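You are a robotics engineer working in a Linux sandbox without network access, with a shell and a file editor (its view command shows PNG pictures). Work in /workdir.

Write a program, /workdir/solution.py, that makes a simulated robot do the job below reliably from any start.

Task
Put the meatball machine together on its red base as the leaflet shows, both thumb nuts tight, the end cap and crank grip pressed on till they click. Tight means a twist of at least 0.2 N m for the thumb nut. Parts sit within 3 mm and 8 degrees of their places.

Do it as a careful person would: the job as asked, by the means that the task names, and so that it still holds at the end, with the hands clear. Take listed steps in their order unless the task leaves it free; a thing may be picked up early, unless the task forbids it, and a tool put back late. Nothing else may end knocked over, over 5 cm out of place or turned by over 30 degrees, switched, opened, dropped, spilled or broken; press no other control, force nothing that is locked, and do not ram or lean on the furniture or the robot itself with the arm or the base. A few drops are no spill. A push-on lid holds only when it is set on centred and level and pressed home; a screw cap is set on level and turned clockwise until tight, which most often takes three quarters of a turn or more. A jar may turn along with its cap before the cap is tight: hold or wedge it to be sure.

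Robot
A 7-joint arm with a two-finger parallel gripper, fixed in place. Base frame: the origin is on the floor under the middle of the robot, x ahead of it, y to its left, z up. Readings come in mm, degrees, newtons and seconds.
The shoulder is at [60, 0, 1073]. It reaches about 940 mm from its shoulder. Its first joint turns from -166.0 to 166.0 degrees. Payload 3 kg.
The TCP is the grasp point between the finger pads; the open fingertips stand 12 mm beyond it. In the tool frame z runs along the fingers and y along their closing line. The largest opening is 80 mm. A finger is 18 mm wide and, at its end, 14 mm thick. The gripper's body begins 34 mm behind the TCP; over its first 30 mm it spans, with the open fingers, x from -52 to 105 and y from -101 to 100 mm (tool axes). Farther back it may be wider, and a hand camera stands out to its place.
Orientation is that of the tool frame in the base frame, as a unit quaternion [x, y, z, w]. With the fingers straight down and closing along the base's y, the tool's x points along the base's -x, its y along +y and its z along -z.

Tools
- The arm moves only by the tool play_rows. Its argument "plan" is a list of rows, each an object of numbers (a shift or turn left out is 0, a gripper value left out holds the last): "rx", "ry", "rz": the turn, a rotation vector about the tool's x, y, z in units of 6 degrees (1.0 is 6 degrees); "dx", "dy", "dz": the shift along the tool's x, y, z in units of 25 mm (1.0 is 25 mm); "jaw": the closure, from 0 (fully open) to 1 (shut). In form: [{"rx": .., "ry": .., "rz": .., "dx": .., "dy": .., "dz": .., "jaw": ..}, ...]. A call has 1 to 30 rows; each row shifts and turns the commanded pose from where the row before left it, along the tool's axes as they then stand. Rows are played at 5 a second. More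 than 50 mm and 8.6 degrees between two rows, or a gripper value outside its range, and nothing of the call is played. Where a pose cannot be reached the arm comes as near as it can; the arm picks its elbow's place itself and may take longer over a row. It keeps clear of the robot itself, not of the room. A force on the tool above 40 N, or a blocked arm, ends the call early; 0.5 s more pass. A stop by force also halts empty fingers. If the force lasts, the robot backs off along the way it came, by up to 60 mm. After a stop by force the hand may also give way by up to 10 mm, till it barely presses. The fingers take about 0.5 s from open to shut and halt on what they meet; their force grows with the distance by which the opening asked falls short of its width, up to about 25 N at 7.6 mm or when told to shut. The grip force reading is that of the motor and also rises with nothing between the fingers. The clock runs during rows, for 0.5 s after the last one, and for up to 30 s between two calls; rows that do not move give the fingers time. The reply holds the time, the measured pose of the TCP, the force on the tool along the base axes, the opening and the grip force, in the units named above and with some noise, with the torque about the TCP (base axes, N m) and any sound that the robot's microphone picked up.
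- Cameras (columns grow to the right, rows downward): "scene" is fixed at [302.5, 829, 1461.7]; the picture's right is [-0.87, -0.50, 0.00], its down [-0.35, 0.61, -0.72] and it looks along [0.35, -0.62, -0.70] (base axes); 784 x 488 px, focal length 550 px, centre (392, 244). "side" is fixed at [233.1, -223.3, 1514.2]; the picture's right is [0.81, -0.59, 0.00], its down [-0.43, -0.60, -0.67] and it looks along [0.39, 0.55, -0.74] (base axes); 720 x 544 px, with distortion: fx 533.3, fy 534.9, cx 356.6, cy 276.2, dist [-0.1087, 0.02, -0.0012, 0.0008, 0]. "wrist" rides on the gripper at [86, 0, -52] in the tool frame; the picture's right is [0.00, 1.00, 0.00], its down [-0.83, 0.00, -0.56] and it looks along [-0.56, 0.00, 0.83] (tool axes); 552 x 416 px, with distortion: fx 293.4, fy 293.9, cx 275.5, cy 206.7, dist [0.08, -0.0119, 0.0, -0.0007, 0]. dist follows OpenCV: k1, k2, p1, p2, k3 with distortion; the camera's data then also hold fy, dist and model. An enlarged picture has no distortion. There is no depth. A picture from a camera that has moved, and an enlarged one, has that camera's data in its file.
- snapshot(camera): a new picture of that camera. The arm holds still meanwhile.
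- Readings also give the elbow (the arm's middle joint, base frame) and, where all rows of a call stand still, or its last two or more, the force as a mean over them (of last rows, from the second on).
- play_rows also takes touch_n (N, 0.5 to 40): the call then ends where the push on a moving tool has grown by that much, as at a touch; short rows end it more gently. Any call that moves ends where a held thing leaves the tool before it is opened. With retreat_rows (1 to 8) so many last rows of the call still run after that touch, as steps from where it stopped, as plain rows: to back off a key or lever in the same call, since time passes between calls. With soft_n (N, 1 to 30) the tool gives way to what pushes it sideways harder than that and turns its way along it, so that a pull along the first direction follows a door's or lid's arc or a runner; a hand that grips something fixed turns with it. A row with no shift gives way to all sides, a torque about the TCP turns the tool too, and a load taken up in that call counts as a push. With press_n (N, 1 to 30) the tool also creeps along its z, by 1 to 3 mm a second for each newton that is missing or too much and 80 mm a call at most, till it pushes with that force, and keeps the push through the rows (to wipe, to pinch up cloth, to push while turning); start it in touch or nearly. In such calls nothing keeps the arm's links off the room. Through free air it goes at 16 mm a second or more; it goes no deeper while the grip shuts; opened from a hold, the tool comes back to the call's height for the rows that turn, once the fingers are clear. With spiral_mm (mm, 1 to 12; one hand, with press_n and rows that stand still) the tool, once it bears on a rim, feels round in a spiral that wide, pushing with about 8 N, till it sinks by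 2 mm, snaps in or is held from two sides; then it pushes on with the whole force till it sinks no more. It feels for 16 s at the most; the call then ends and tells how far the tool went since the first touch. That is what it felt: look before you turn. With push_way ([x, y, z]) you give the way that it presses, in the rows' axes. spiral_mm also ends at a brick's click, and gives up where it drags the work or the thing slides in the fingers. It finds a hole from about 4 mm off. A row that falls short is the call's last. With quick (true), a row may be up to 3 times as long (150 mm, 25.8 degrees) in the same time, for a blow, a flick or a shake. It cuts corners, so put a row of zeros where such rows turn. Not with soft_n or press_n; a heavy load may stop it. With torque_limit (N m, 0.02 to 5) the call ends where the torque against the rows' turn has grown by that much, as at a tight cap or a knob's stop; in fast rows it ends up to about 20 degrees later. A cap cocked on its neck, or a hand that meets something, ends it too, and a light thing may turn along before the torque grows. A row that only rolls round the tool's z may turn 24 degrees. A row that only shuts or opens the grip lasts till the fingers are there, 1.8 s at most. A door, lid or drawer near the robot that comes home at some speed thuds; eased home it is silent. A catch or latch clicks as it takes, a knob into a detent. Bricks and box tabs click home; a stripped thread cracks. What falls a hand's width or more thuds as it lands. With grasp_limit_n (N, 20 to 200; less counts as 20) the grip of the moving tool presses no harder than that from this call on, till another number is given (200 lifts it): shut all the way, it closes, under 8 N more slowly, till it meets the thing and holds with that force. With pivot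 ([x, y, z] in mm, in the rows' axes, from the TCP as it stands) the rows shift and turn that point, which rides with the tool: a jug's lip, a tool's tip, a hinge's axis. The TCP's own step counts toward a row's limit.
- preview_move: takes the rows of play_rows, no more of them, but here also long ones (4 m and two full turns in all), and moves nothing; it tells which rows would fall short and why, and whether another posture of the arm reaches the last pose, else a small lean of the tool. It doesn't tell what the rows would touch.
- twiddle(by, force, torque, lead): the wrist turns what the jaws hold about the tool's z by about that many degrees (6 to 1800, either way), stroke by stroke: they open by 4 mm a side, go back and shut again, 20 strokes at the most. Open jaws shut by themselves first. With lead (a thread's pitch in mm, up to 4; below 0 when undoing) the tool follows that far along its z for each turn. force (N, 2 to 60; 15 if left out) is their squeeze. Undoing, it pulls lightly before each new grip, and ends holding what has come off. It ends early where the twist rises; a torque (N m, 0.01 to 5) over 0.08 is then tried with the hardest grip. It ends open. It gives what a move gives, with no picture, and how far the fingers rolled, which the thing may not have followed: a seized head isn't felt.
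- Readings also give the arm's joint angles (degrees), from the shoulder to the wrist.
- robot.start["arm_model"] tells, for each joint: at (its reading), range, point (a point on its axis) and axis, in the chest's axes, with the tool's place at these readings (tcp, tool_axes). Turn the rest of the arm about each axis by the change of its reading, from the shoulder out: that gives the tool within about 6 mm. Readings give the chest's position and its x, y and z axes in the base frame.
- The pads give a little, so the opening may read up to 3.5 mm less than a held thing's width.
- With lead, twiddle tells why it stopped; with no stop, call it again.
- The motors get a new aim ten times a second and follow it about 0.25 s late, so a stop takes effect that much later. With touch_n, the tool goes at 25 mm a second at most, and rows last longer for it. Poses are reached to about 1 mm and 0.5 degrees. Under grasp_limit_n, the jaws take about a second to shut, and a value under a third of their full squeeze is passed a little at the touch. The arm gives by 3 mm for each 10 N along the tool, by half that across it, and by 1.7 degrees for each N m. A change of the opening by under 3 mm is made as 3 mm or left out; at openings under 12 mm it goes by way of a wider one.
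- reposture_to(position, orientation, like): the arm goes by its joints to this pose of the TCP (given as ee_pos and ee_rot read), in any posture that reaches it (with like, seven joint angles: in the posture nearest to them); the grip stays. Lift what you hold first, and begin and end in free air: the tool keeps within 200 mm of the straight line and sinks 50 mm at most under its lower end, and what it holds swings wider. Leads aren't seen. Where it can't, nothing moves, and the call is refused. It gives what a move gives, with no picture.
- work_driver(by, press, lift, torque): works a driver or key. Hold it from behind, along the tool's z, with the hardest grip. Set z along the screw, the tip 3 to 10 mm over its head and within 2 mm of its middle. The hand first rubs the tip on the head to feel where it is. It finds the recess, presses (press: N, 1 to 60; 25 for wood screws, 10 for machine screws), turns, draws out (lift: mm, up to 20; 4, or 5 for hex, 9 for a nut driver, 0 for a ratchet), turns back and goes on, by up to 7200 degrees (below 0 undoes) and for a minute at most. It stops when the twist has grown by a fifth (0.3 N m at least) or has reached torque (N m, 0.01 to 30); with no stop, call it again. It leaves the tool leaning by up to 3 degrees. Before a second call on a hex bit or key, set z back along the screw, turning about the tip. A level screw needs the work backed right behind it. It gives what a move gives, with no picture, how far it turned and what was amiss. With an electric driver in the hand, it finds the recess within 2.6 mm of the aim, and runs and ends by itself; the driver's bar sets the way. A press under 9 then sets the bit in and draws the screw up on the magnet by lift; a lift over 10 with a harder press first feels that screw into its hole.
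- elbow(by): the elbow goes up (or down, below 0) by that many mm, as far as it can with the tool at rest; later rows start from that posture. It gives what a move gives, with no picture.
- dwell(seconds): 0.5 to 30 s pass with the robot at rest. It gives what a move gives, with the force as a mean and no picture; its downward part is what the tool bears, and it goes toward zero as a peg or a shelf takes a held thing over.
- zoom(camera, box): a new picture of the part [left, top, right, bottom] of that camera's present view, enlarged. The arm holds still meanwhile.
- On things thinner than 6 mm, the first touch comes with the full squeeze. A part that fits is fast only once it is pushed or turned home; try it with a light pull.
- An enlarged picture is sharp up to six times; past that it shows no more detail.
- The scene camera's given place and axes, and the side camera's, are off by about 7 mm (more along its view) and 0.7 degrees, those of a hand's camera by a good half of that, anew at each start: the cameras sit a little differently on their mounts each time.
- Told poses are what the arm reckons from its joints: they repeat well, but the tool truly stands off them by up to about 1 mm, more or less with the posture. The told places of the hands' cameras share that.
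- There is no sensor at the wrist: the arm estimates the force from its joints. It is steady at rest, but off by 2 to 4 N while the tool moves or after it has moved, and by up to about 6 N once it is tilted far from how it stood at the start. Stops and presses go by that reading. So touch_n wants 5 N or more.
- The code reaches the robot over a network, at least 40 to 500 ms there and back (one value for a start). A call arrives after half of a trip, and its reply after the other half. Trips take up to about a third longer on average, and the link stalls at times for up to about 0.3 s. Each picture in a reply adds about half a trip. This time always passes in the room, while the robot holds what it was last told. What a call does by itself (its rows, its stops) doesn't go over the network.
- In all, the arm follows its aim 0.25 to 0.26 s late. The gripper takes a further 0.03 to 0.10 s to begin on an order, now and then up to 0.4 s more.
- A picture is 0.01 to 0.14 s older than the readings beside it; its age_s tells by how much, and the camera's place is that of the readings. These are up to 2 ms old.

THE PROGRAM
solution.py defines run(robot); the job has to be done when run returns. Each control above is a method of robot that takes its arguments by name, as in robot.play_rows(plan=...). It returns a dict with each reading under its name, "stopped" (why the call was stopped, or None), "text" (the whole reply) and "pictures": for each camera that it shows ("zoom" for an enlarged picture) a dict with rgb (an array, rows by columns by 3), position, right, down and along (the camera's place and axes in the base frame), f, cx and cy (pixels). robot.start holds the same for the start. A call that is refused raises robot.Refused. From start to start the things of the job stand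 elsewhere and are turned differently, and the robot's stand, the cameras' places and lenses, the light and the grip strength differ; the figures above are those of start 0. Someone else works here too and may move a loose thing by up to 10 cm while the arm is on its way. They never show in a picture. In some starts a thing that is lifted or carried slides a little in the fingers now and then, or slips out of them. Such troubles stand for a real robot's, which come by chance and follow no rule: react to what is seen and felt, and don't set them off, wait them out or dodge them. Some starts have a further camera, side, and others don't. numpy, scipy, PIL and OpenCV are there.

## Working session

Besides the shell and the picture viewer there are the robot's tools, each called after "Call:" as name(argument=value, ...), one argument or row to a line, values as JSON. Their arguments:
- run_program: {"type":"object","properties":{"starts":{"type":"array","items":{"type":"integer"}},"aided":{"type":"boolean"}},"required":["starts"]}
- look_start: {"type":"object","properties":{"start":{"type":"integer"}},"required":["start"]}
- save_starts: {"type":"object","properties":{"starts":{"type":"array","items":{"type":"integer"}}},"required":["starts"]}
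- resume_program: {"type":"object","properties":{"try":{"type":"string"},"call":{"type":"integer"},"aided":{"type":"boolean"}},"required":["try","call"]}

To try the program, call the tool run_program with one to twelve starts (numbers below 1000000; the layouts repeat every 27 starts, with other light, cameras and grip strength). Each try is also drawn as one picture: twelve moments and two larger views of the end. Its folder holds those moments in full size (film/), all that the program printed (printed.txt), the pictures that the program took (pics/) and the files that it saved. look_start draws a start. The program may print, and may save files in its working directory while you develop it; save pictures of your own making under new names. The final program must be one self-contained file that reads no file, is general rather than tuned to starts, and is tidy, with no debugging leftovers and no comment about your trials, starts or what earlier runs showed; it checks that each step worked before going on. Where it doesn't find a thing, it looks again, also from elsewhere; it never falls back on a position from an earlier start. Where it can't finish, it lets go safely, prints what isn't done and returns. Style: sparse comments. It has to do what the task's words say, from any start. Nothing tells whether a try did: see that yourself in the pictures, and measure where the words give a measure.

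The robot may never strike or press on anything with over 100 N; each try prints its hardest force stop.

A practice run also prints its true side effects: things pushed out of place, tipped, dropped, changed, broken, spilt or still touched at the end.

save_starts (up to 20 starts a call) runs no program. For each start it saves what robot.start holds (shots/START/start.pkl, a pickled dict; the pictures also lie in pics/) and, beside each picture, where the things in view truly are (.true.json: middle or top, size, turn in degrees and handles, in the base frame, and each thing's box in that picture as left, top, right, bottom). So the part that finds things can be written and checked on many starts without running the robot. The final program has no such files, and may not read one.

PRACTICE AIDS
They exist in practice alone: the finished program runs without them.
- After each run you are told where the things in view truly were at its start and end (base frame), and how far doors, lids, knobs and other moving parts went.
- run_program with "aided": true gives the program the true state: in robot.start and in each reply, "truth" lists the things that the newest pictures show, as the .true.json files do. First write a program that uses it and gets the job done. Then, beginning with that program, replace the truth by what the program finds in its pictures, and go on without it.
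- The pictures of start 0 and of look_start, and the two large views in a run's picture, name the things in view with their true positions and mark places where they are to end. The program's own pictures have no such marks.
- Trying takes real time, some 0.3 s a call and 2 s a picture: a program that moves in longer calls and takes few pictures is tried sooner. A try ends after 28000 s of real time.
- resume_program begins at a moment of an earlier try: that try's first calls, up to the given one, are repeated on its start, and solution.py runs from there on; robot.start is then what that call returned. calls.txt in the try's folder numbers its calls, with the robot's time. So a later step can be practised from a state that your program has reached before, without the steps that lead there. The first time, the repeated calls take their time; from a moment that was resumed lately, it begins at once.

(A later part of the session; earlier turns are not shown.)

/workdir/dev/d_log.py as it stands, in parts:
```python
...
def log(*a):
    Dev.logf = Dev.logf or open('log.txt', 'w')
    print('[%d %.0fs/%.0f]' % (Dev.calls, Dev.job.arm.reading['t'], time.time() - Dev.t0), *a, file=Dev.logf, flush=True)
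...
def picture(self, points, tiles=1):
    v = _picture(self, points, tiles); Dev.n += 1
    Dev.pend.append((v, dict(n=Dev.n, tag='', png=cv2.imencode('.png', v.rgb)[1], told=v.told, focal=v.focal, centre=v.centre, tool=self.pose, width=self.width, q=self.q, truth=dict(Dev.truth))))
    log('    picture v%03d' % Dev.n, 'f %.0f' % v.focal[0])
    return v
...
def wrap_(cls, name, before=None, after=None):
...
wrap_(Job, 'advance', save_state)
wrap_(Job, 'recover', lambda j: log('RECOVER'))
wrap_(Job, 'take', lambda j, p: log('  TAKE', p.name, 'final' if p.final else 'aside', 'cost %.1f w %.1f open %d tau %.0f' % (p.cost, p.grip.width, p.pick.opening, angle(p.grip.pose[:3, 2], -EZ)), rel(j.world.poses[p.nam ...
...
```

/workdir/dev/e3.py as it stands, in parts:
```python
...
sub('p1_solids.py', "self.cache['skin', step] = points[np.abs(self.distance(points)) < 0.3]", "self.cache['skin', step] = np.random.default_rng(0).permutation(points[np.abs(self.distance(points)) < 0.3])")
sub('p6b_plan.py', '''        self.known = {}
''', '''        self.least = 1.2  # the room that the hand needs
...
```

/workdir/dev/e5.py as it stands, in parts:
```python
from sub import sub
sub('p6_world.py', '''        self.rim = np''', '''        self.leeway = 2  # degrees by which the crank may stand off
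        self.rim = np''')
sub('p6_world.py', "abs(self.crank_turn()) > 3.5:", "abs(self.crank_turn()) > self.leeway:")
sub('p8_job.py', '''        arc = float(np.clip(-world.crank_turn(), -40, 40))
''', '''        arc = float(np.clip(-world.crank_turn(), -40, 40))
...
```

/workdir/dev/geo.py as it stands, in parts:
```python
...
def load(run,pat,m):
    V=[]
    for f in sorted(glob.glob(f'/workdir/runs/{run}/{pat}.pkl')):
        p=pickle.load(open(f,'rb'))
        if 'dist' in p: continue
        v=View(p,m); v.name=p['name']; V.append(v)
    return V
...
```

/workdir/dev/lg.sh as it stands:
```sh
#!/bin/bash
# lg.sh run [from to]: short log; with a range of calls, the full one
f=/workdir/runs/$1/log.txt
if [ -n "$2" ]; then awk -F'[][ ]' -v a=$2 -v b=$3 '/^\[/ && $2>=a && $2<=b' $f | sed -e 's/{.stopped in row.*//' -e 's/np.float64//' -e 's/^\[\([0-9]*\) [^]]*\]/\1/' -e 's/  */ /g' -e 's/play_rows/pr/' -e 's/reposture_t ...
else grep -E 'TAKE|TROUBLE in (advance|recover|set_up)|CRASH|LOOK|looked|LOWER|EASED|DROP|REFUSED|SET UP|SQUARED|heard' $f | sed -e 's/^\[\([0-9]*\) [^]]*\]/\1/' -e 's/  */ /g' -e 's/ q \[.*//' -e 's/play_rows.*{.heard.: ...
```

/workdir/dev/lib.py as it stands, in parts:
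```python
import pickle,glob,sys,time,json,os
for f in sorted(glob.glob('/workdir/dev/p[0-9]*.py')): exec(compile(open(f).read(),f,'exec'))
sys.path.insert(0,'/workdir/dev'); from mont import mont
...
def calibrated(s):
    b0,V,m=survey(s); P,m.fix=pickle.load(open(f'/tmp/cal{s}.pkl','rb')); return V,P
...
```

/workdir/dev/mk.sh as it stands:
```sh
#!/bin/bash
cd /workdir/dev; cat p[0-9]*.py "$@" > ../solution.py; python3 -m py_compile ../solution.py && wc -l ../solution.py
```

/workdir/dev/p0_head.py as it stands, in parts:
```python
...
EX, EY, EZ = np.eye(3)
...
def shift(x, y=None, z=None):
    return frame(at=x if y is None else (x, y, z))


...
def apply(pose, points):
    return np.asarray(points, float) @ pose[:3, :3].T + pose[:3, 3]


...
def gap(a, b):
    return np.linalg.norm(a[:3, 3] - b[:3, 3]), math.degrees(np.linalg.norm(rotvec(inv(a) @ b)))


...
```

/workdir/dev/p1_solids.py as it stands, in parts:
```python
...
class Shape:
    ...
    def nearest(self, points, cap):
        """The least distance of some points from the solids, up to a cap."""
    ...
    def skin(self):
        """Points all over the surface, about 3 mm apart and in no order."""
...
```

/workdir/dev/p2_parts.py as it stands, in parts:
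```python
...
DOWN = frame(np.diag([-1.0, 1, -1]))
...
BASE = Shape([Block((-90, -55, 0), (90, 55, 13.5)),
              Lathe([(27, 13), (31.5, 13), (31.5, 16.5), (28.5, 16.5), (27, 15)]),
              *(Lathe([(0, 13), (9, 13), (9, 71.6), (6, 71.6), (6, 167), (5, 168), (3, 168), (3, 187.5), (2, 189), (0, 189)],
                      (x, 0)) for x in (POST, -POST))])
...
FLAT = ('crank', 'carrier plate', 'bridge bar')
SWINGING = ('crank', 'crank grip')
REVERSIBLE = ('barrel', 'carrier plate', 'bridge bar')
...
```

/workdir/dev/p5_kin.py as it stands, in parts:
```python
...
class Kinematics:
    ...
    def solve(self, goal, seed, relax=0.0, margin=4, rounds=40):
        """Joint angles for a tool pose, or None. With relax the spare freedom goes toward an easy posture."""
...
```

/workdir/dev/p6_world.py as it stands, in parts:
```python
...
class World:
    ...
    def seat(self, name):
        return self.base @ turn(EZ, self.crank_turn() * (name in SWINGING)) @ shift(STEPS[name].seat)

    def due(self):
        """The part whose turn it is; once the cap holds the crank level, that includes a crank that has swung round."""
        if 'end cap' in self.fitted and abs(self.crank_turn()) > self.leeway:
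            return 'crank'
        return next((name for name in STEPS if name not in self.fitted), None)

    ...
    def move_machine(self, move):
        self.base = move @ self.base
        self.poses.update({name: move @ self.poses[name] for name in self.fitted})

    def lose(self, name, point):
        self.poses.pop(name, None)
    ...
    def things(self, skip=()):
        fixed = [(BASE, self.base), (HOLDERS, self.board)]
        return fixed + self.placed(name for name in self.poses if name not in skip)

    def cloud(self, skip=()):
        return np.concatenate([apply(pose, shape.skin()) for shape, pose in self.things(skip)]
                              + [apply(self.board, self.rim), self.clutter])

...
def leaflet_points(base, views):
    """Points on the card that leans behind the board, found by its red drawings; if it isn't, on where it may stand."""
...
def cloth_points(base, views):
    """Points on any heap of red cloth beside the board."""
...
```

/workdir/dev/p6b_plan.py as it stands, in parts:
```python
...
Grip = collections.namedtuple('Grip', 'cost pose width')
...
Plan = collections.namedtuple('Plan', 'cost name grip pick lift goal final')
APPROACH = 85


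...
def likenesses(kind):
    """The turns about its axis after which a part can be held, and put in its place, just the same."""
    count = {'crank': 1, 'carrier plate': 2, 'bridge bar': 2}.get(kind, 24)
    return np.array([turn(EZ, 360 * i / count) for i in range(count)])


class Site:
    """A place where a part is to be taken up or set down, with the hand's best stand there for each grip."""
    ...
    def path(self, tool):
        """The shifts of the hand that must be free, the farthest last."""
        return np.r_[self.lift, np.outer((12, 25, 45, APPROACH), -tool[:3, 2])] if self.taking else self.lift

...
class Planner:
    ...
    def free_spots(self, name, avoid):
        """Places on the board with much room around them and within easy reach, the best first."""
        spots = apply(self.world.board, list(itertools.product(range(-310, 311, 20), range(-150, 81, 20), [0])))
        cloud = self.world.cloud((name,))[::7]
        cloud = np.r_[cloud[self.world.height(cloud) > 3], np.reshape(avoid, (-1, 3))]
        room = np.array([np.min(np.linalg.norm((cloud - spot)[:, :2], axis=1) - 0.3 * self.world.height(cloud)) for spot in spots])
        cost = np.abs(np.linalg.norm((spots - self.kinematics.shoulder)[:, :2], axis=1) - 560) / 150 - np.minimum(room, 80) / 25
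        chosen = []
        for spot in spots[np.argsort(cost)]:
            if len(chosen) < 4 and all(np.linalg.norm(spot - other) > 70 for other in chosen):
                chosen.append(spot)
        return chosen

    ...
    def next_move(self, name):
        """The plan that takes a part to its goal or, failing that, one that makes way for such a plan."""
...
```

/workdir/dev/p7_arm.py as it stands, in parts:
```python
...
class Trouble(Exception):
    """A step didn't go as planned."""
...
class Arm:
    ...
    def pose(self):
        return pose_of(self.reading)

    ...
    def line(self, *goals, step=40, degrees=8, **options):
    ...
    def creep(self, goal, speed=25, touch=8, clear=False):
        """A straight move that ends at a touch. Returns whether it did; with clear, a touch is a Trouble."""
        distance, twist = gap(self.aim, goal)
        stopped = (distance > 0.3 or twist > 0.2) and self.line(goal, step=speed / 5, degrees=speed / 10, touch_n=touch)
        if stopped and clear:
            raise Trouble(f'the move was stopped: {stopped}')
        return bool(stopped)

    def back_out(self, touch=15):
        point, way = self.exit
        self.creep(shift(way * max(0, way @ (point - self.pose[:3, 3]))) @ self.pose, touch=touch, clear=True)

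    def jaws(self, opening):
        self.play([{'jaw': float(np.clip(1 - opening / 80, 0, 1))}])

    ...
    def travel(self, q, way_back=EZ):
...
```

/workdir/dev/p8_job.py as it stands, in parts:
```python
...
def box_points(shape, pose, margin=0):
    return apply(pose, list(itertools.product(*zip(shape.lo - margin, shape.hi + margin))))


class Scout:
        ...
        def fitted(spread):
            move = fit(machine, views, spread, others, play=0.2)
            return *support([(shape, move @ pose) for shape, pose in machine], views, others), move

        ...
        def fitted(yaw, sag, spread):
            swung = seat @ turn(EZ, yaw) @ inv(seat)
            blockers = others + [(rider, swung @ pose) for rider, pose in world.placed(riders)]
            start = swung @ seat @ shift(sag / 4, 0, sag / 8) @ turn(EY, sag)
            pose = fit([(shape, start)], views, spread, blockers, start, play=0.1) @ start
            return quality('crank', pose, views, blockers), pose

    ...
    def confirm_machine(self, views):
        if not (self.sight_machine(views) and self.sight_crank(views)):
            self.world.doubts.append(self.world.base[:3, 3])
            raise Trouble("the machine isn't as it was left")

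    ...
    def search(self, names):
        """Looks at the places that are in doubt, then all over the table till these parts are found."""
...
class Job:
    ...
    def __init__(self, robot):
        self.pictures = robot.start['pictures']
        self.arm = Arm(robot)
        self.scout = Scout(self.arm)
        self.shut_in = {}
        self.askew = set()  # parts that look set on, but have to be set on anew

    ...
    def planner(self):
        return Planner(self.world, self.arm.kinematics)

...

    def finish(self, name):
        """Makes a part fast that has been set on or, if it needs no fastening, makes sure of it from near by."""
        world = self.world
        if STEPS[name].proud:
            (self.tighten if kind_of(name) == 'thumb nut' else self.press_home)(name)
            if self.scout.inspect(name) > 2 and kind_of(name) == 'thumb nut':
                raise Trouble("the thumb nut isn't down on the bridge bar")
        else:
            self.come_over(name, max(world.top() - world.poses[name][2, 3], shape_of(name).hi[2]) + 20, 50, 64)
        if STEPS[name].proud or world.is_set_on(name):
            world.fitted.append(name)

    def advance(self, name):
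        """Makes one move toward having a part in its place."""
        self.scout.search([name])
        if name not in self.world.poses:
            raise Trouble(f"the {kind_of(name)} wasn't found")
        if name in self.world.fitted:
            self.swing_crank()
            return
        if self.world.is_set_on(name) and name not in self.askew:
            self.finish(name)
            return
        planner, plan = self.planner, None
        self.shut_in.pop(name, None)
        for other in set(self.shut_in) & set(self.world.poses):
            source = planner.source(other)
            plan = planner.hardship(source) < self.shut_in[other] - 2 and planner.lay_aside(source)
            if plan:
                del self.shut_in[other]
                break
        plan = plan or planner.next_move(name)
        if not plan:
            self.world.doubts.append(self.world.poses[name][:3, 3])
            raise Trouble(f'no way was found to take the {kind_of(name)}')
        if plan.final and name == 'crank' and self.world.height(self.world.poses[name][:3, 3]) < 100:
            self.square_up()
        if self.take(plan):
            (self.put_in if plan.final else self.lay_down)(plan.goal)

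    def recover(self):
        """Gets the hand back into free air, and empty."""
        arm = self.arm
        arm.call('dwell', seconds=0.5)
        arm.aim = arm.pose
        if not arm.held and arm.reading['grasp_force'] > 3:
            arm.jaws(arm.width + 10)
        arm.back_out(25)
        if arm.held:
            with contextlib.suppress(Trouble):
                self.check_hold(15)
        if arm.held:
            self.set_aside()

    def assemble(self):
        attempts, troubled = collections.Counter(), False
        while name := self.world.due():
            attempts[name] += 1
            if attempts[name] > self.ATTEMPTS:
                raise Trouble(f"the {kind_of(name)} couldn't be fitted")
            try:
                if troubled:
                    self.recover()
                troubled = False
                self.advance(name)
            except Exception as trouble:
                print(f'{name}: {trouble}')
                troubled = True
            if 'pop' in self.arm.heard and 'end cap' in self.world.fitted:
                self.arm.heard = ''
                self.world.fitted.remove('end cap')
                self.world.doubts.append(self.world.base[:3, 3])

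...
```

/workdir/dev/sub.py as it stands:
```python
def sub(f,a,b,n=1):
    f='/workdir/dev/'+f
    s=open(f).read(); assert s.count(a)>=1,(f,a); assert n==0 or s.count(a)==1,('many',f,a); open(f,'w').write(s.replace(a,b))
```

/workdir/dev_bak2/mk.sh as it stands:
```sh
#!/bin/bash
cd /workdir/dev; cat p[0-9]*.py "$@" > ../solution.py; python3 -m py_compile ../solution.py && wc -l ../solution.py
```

```bash
cd /workdir/dev; cat > /tmp/ed1.py <<'EOF'
import sys; sys.path.insert(0,'/workdir/dev')
from sub import sub
sub('p6_world.py','''        self.poses.update({name: move @ self.poses[name] for name in self.fitted})

    def lose''','''        self.poses = {name: move @ pose if name in self.fitted else pose for name, pose in self.poses.items()}

    def lose''')
sub('p6b_plan.py','''APPROACH = 85
''','''Drag = collections.namedtuple('Drag', 'stand way lift')
APPROACH = 85
''')
sub('p6b_plan.py','''        cloud = self.world.cloud((name,))[::7]
''','''        cloud = np.r_[self.world.cloud((name,)), apply(self.world.board, BASE.skin())][::7]
''')
s=open('p6b_plan.py').read().rstrip('\n')
s+='''

    def drag(self, x):
        """How the machine can be drawn to a place along the board: by the top of a post, if possible the leading one."""
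        world = self.world
        way = apply(world.board, (x, 0, 0)) - world.base[:3, 3]
        others = np.concatenate([apply(pose, shape.skin()) for shape, pose in world.things(world.fitted)[1:]])
        if any(BASE.nearest(apply(inv(shift(share * way) @ world.base), others), 3) < 3 for share in (0.3, 0.6, 1)):
            return None
        for nut, lift in zip(NUTS[::1 if way @ world.base[:3, 0] > 0 else -1], (3, 0)):
            site = Site(world, self.kinematics, nut, world.seat(nut), 40 * EZ, False)
            stand = site.stand(Grip(0, shift(0, 0, 15.5) @ DOWN, 25), likenesses('thumb nut'))
            if stand and self.kinematics.solve(shift(way) @ stand.tool, stand.posture) is not None:
                return Drag(stand, way, lift * EZ)
        return None

    def make_room(self, name):
        """A drag of the machine after which a part that lies behind it can be got at."""
        for drag in filter(None, map(self.drag, (70, -105, 45, -45))):
            after = copy.copy(self.world)
            after.move_machine(shift(drag.way))
            if Planner(after, self.kinematics).next_move(name):
                return drag
        return None


'''
open('p6b_plan.py','w').write(s)
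sub('p2_parts.py','''SWINGING = ''','''NUTS = ('thumb nut 1', 'thumb nut 2')
SWINGING = ''')
sub('p8_job.py','''    def finish(self, name):''','''    def drag_machine(self, drag):
        arm, world = self.arm, self.world
        before = world.base
        arm.jaws(drag.stand.opening)
        arm.travel(drag.stand.posture)
        self.scout.confirm_machine([arm.picture(box_points(BASE, world.base))])
        tool = world.base @ inv(before) @ drag.stand.tool
        arm.creep(shift(40 * EZ) @ tool, clear=True)
        arm.creep(tool, speed=15, clear=True)
        arm.jaws(0)
        if arm.width < 3:
            raise Trouble("the fingers didn't get the post")
        start = arm.pose[:3, 3]
        arm.line(*(shift(way) @ tool for way in (drag.lift, drag.lift + drag.way, drag.way)), step=3, touch_n=20)
        world.move_machine(shift((arm.pose[:3, 3] - start) * (1, 1, 0)))
        world.doubts.append(world.base[:3, 3])
        arm.jaws(drag.stand.opening)
        arm.exit = arm.pose[:3, 3] + 40 * EZ, EZ
        arm.back_out()

    def finish(self, name):''')
sub('p8_job.py','''        if not plan:
            self.world.doubts.append(self.world.poses[name][:3, 3])
''','''        if not plan and (drag := planner.make_room(name)):
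            self.dragged_for = name
            self.drag_machine(drag)
            return
        if not plan:
            self.attempts[name] += 2
            self.world.doubts.append(self.world.poses[name][:3, 3])
''')
sub('p8_job.py','''        self.askew = set()''','''        self.attempts = collections.Counter()
        self.dragged_for = None  # the part for whose sake the machine has been drawn aside
        self.askew = set()''')
sub('p8_job.py','''        attempts, troubled = collections.Counter(), False
        while name := self.world.due():
            attempts[name] += 1
            if attempts[name] > self.ATTEMPTS:''','''        troubled = False
        while name := self.world.due():
            self.attempts[name] += 1
            if self.attempts[name] > self.ATTEMPTS:''')
sub('p8_job.py','''                self.advance(name)
            except''','''                self.advance(name)
                self.draw_back()
            except''')
sub('p8_job.py','''    def recover(self):''','''    def draw_back(self):
        """Returns the machine to its place, once the part for which it was drawn aside is on."""
        if self.dragged_for in self.world.fitted:
            if gap(self.world.base, self.world.board)[0] < 15:
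                self.dragged_for = None
            elif drag := self.planner.drag(0):
                self.drag_machine(drag)
                self.scout.search([])

    def recover(self):''')
sub('d_log.py','''wrap_(Job, 'recover', ''','''wrap_(Job, 'drag_machine', lambda j, d: log('  DRAG', d.way, d.lift), lambda j, r, d: log('  DRAGGED', (inv(j.world.board) @ j.world.base)[:3, 3]))
wrap_(Job, 'recover', ''')
EOF
python3 /tmp/ed1.py; sed -i 's/TAKE|TROUBLE/TAKE|DRAG|TROUBLE/' lg.sh; grep -n "poses" p*.py | grep -n "= self.world.poses\b\|= world.poses\b" | head; cat > /tmp/e2.py <<'EOF'
import sys; sys.path.insert(0,'/workdir/dev')
from lib import *
s=1
V,P=calibrated(s); b=P[0]; w=World(b); w.poses=pickle.load(open(f'/tmp/found{s}.pkl','rb')); w.clutter=np.r_[cloth_points(b,V[:6]),leaflet_points(b,V[:6])]
K=Kinematics(pickle.load(open(f'/workdir/shots/{s}/start.pkl','rb')))
w=w.before('feed spindle'); pl=Planner(w,K); t0=time.time()
d=pl.make_room('feed spindle'); print(d,time.time()-t0)
w.move_machine(shift(d.way))
for k in range(4):
    p=pl.next_move('feed spindle'); print(p.name,p.final,p.cost,apply(inv(b),p.goal[:3,3])); w.poses[p.name]=p.goal
    if p.final: break
w.fitted.append('feed spindle')
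print(pl.drag(0))
EOF
python3 /tmp/e2.py
```

```text
41:p8_job.py:182:        pose = self.world.poses[name] = levelled(kind, best, views, others)[1]
46:p8_job.py:234:        planned = world.poses[name]
50:p8_job.py:245:        tool = world.poses[name] @ hold
52:p8_job.py:264:        pose, start = self.world.poses.pop(name), arm.pose
58:p8_job.py:350:                pose, others = world.poses[mate], world.things((mate,))
59:p8_job.py:352:                pose = world.poses[mate] = move @ pose
68:p8_job.py:463:            world.poses[name] = world.poses[name] @ turn(EZ, -off)
69:p8_job.py:472:        left, stops = self.world.poses[name][2, 3] - self.world.seat(name)[2, 3], 0
Drag(stand=Stand(cost=np.float64(1.9210580567933916e-07), tool=array([[ -0.87,   0.5 ,  -0.  , 376.17],
       [  0.5 ,   0.87,  -0.  , 579.49],
       [  0.  ,  -0.  ,  -1.  , 941.26],
       [  0.  ,   0.  ,   0.  ,   1.  ]]), opening=39, posture=array([61.36, 24.26,  0.01, 98.59,  0.05, 57.19, 91.3 ])), way=array([ 31.85, -31.79,  -0.02]), lift=array([0., 0., 3.])) 4.352491855621338
hopper False 1.796702730503982 [-130.   -110.      0.07]
feed spindle False 14.716956187502946 [171.42 -94.54  28.41]
feed spindle True 5.224044841448793 [45.   0.  93.3]
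Drag(stand=Stand(cost=np.float64(0.08663293220749645), tool=array([[ -0.87,   0.5 ,  -0.  , 314.6 ],
       [  0.5 ,   0.87,  -0.  , 640.95],
       [  0.  ,  -0.  ,  -1.  , 941.31],
       [  0.  ,   0.  ,   0.  ,   1.  ]]), opening=39, posture=array([68.31, 29.55,  0.01, 90.21,  0.05, 60.27, 98.25])), way=array([-31.85,  31.79,   0.02]), lift=array([0., 0., 3.]))
```

```bash
cd /workdir/dev; python3 - <<'EOF'
import sys; sys.path.insert(0,'/workdir/dev')
from sub import sub
sub('p8_job.py','''        arm.exit = arm.pose[:3, 3] + 40 * EZ, EZ
''','')
sub('p6b_plan.py','(70, -105, 45, -45)','(60, -105, 40, -45)')
EOF
./mk.sh; cat > unused.py <<'EOF'
import ast,collections,re
src=open('/workdir/solution.py').read(); t=ast.parse(src)
loads=collections.Counter()
for n in ast.walk(t):
    if isinstance(n,ast.Name) and isinstance(n.ctx,ast.Load): loads[n.id]+=1
    if isinstance(n,ast.Attribute) and isinstance(n.ctx,ast.Load): loads[n.attr]+=1
for n in ast.walk(t):
    if isinstance(n,(ast.FunctionDef,ast.ClassDef)) and not loads[n.name] and not n.name.startswith('__'): print('def',n.name)
    if isinstance(n,ast.Attribute) and isinstance(n.ctx,ast.Store) and not loads[n.attr]: print('attr',n.attr)
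    if isinstance(n,ast.FunctionDef):
        l={m.id for m in ast.walk(n) if isinstance(m,ast.Name) and isinstance(m.ctx,ast.Load)}
        s={m.id for m in ast.walk(n) if isinstance(m,ast.Name) and isinstance(m.ctx,ast.Store)}|{a.arg for a in n.args.args}
        if s-l-{'_','self'}: print('local',n.name,s-l-{'_','self'})
for n in t.body:
    if isinstance(n,ast.Assign):
        for m in ast.walk(n):
            if isinstance(m,ast.Name) and isinstance(m.ctx,ast.Store) and m.id.isupper() and not loads[m.id]: print('const',m.id)
L=src.split('\n'); print(sum(len(l)>120 for l in L),'lines over 120')
EOF
python3 unused.py; awk 'length>120 {print FILENAME":"FNR": "$0}' p[0-9]*.py
```

```text
2351 ../solution.py
local limbs {'step', 'eye'}
local limbs {'step', 'eye'}
def onto
49 lines over 120
p2_parts.py:21:     return Shape([Block((-80, -half_width, 0), (80, half_width, 8))], [hole(middle, 0), hole(end, POST), hole(end, -POST)])
p2_parts.py:26:               *(Lathe([(0, 13), (9, 13), (9, 71.6), (6, 71.6), (6, 167), (5, 168), (3, 168), (3, 187.5), (2, 189), (0, 189)],
p2_parts.py:29: RED_DRAWINGS = np.array([(-161, 197), (-83, 198), (2, 197), (82, 153), (-79, 107), (82, 108), (162, 112), (31, 85), (82, 69),
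p2_parts.py:31: HOLDERS = Shape([tube(20.5, 24.5, 0, 18, (-230, -145)), tube(20.5, 24.5, 0, 30, (-230, -35)), rod(15, 0, 8, (-310, -145)),
p2_parts.py:33:                  *(Block((x - 4, y - w, 0), (x + 4, y + w, 12)) for x in (-45, 45) for y, w in ((-107, 27), (-173, 14)))])
p2_parts.py:43:     'barrel': Shape([Lathe([(21.4, 0), (23, 0), (23.9, 1.7), (23.9, 50.3), (23, 52), (21.4, 52), (20.6, 51), (20.6, 1)])]),
p2_parts.py:44:     'feed spindle': Shape([Lathe([(0, 0), (1.4, 0), (3, 4), (3, 9.2), (6, 9.2), (6, 99), (2.9, 99), (2.9, 119), (2.1, 120),
p2_parts.py:45:                                   (0, 120)]), Block((-3.9, -3.9, 99), (3.9, 3.9, 109)), Flight(19.6, 12.7, 17, 2.25, 3.2, 0)]),
p2_parts.py:46:     'hopper': Shape([Lathe([(25.4, 0), (27.5, 0), (27.5, 11), (47, 24), (47, 31), (43.9, 31), (43.9, 24.7), (20.6, 10.4),
p2_parts.py:55:     'crank grip': Shape([Lathe([(5.4, 0), (10, 0), (10, 26), (11.4, 32), (10.5, 39), (6.1, 42), (0, 42), (0, 25), (4, 25),
p2_parts.py:113:               *(Strip(7.8, (0, 0), (16, 33), 4, shift(PIN, 0, 0) @ turn(EZ, yaw), range(-100, 101, 20)) for yaw in range(0, 360, 45))],
p3_view.py:94:         """Rows of: an edge point, the way in which it is measured, its length, and four misses in mm with their clearness."""
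p4a_base.py:25:         plinth, board = (np.all((p > s.lo)[..., :2] & (p < s.hi)[..., :2], -1).astype(np.float32) for s in (BASE, BOARD))
p4b_fit.py:21:     shifts = np.array(list(itertools.product(*(np.arange(-n, n + 1) * 2 * s / max(n, 1) for n, s in zip(counts, spread)))))
p4b_fit.py:22:     score = agreement(rows[keep].astype(np.float32), (shifts @ ways[keep].T).astype(np.float32), slack).max(2) @ rows[keep, 6]
p4b_fit.py:34:     passes = ((2.5 * max(1.5, *spread[3:]), coarse, 0.7 * coarse), (2.5 * coarse, coarse, 1.5 * fine), (5 * fine, 2 * fine, fine))
p4c_search.py:51:     return turns + [turn(EZ, roll) for roll in {'feed spindle': range(45, 360, 45), 'die plate': (30, 60)}.get(kind, ())]
p4c_search.py:88:             small = cv2.resize(cv2.dilate(along, spread), None, fx=self.scale, fy=self.scale, interpolation=cv2.INTER_AREA)
p4c_search.py:182:         seeing = sorted((c for c in charts if c.holds(places)), key=lambda c: np.linalg.norm(c.view.pose[:3, 3] - middle))[:4]
p4c_search.py:229:     return [apply(ground, block + (x, y, 0)) for x in np.arange(lo[0], hi[0], size) for y in np.arange(lo[1], hi[1], size)]
p5_kin.py:56:                 step = drift + jac.T @ np.linalg.solve(jac @ jac.T + (0.002 + size * 0.004) * np.eye(6), miss - jac @ drift)
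p5_kin.py:98:         stretched, refused = max(0, 1 - (q[3] - 25) / 25), sum(np.abs(q - other)[:5].max() < 20 for other in self.refused)
p6_world.py:73:         future.poses = {**self.poses, **{other: self.seat(other) for other in future.fitted if other not in self.fitted}}
p6_world.py:156:         red = cv2.morphologyEx((tints(view.rgb)[0] > 0.45).astype(np.uint8), cv2.MORPH_CLOSE, np.ones((15, 15), np.uint8))
p6_world.py:166:     solid &= (heights < 15 + 1.3 * cell * cv2.distanceTransform(foot, cv2.DIST_L2, 3)[..., None]) & (foot[..., None] > 0)
p6b_plan.py:30:                 found.append(Grip(cost + min(abs(tilt), 90) / 40 + 8 / length + lever / 40 + 0.1 * (spot[2] > 2), pose, width))
p6b_plan.py:96:                     if far is not None and np.abs(far - q).max() < 50 and self.world.arm_room(self.cloud, arm, (q + far) / 2) > 5:
p6b_plan.py:136:         """A grip with which a part can be taken from one site to another; with square it keeps its turn, up to right angles."""
p6b_plan.py:179:         room = np.array([np.min(np.linalg.norm((cloud - spot)[:, :2], axis=1) - 0.3 * self.world.height(cloud)) for spot in spots])
p6b_plan.py:180:         cost = np.abs(np.linalg.norm((spots - self.kinematics.shoulder)[:, :2], axis=1) - 560) / 150 - np.minimum(room, 80) / 25
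p6b_plan.py:196:             for (_, yaw), (_, spot) in sorted(itertools.product(enumerate(yaws), enumerate(spots)), key=lambda p: p[0][0] + 3 * p[1][0]):
p6b_plan.py:210:             if plan and (not onward or spare or self.plan(Site(self.world, self.kinematics, name, pose, 50 * EZ, True), onward)):
p6b_plan.py:219:             plan = kind_of(name) == 'die plate' and self.plan(source, target, True, True) or self.plan(source, target, True)
p6b_plan.py:237:         """How the machine can be drawn to a place along the board: by the top of a post, if possible the leading one."""
p7_arm.py:136:         cap = min(self.world.hand_room(cloud, tool, self.width, cap), 2 * self.world.arm_room(cloud, self.kinematics, q))
p7_arm.py:258:         total = total + fade * cv2.warpAffine(s['rgb'][..., :3], warp, size, flags=cv2.INTER_CUBIC, borderMode=cv2.BORDER_REPLICATE)
p7_arm.py:260:     rgb = cv2.inpaint((total / weight + 0.5).astype(np.uint8), (weight[..., 0] < 0.01).astype(np.uint8), 1, cv2.INPAINT_NS)
p8_job.py:51:             views += [View(arm.call('snapshot', camera=camera)['pictures'][camera], Mount()) for camera in ('wrist', 'scene')]
p8_job.py:57:             return [(BASE, base)] + [(SHAPES[kind], base @ shift(HOMES[kind])) for kind in ('carrier plate', 'bridge bar')]
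p8_job.py:99:         riders = [name for name in SWINGING[1:] if name in world.poses and gap(world.poses[name], world.seat(name))[0] < 10]
p8_job.py:132:             self.world.move_machine(self.world.base @ shift(*off[:2, 3], 0) @ turn(EZ, wrap(heading(off), 180)) @ inv(self.world.base))
p8_job.py:144:             if in_view(kind, pose, views, others) and polish(kind, pose, views, others, (1.5, 1.5, 3, 0.7, 0.7, 0.7))[0] < 0.25:
p8_job.py:157:             cells += [cell for z in {17, *ledges} for cell in cells_over(world.base, (-90, -60), (90, 60), (z - 8, z - 4, z))]
p8_job.py:171:         for point in sorted(apply(self.world.board, self.ROUNDS), key=lambda p: np.linalg.norm(p - self.arm.pose[:3, 3])):
p8_job.py:197:         tried = [polish(kind, shift(z * EZ) @ level, views, others, (1.5, 1.5, 3, 0.7, 0.7, 0.7)) for z in {0, STEPS[name].proud}]
p8_job.py:242:             if not self.scout.resting(name, views, spread) or np.any(np.greater(gap(world.poses[name] @ hold, plan.pick.tool), (5, 10))):
p8_job.py:328:         self.scout.resting(name, [arm.picture(box_points(shape_of(name), self.world.poses[name], 25))], (5, 5, 8, 4, 4, 1))
p8_job.py:331:         """Lays the held part down: if the fingers are in the way from a little height, and at worst just as it is held."""
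p8_job.py:449:             tried = [fit([(SQUARE, pose)], views, (0.3, 0.3, 5, 1, 1, 0.5), others, play=0.1, fine=0.15) @ pose for pose in starts]
```

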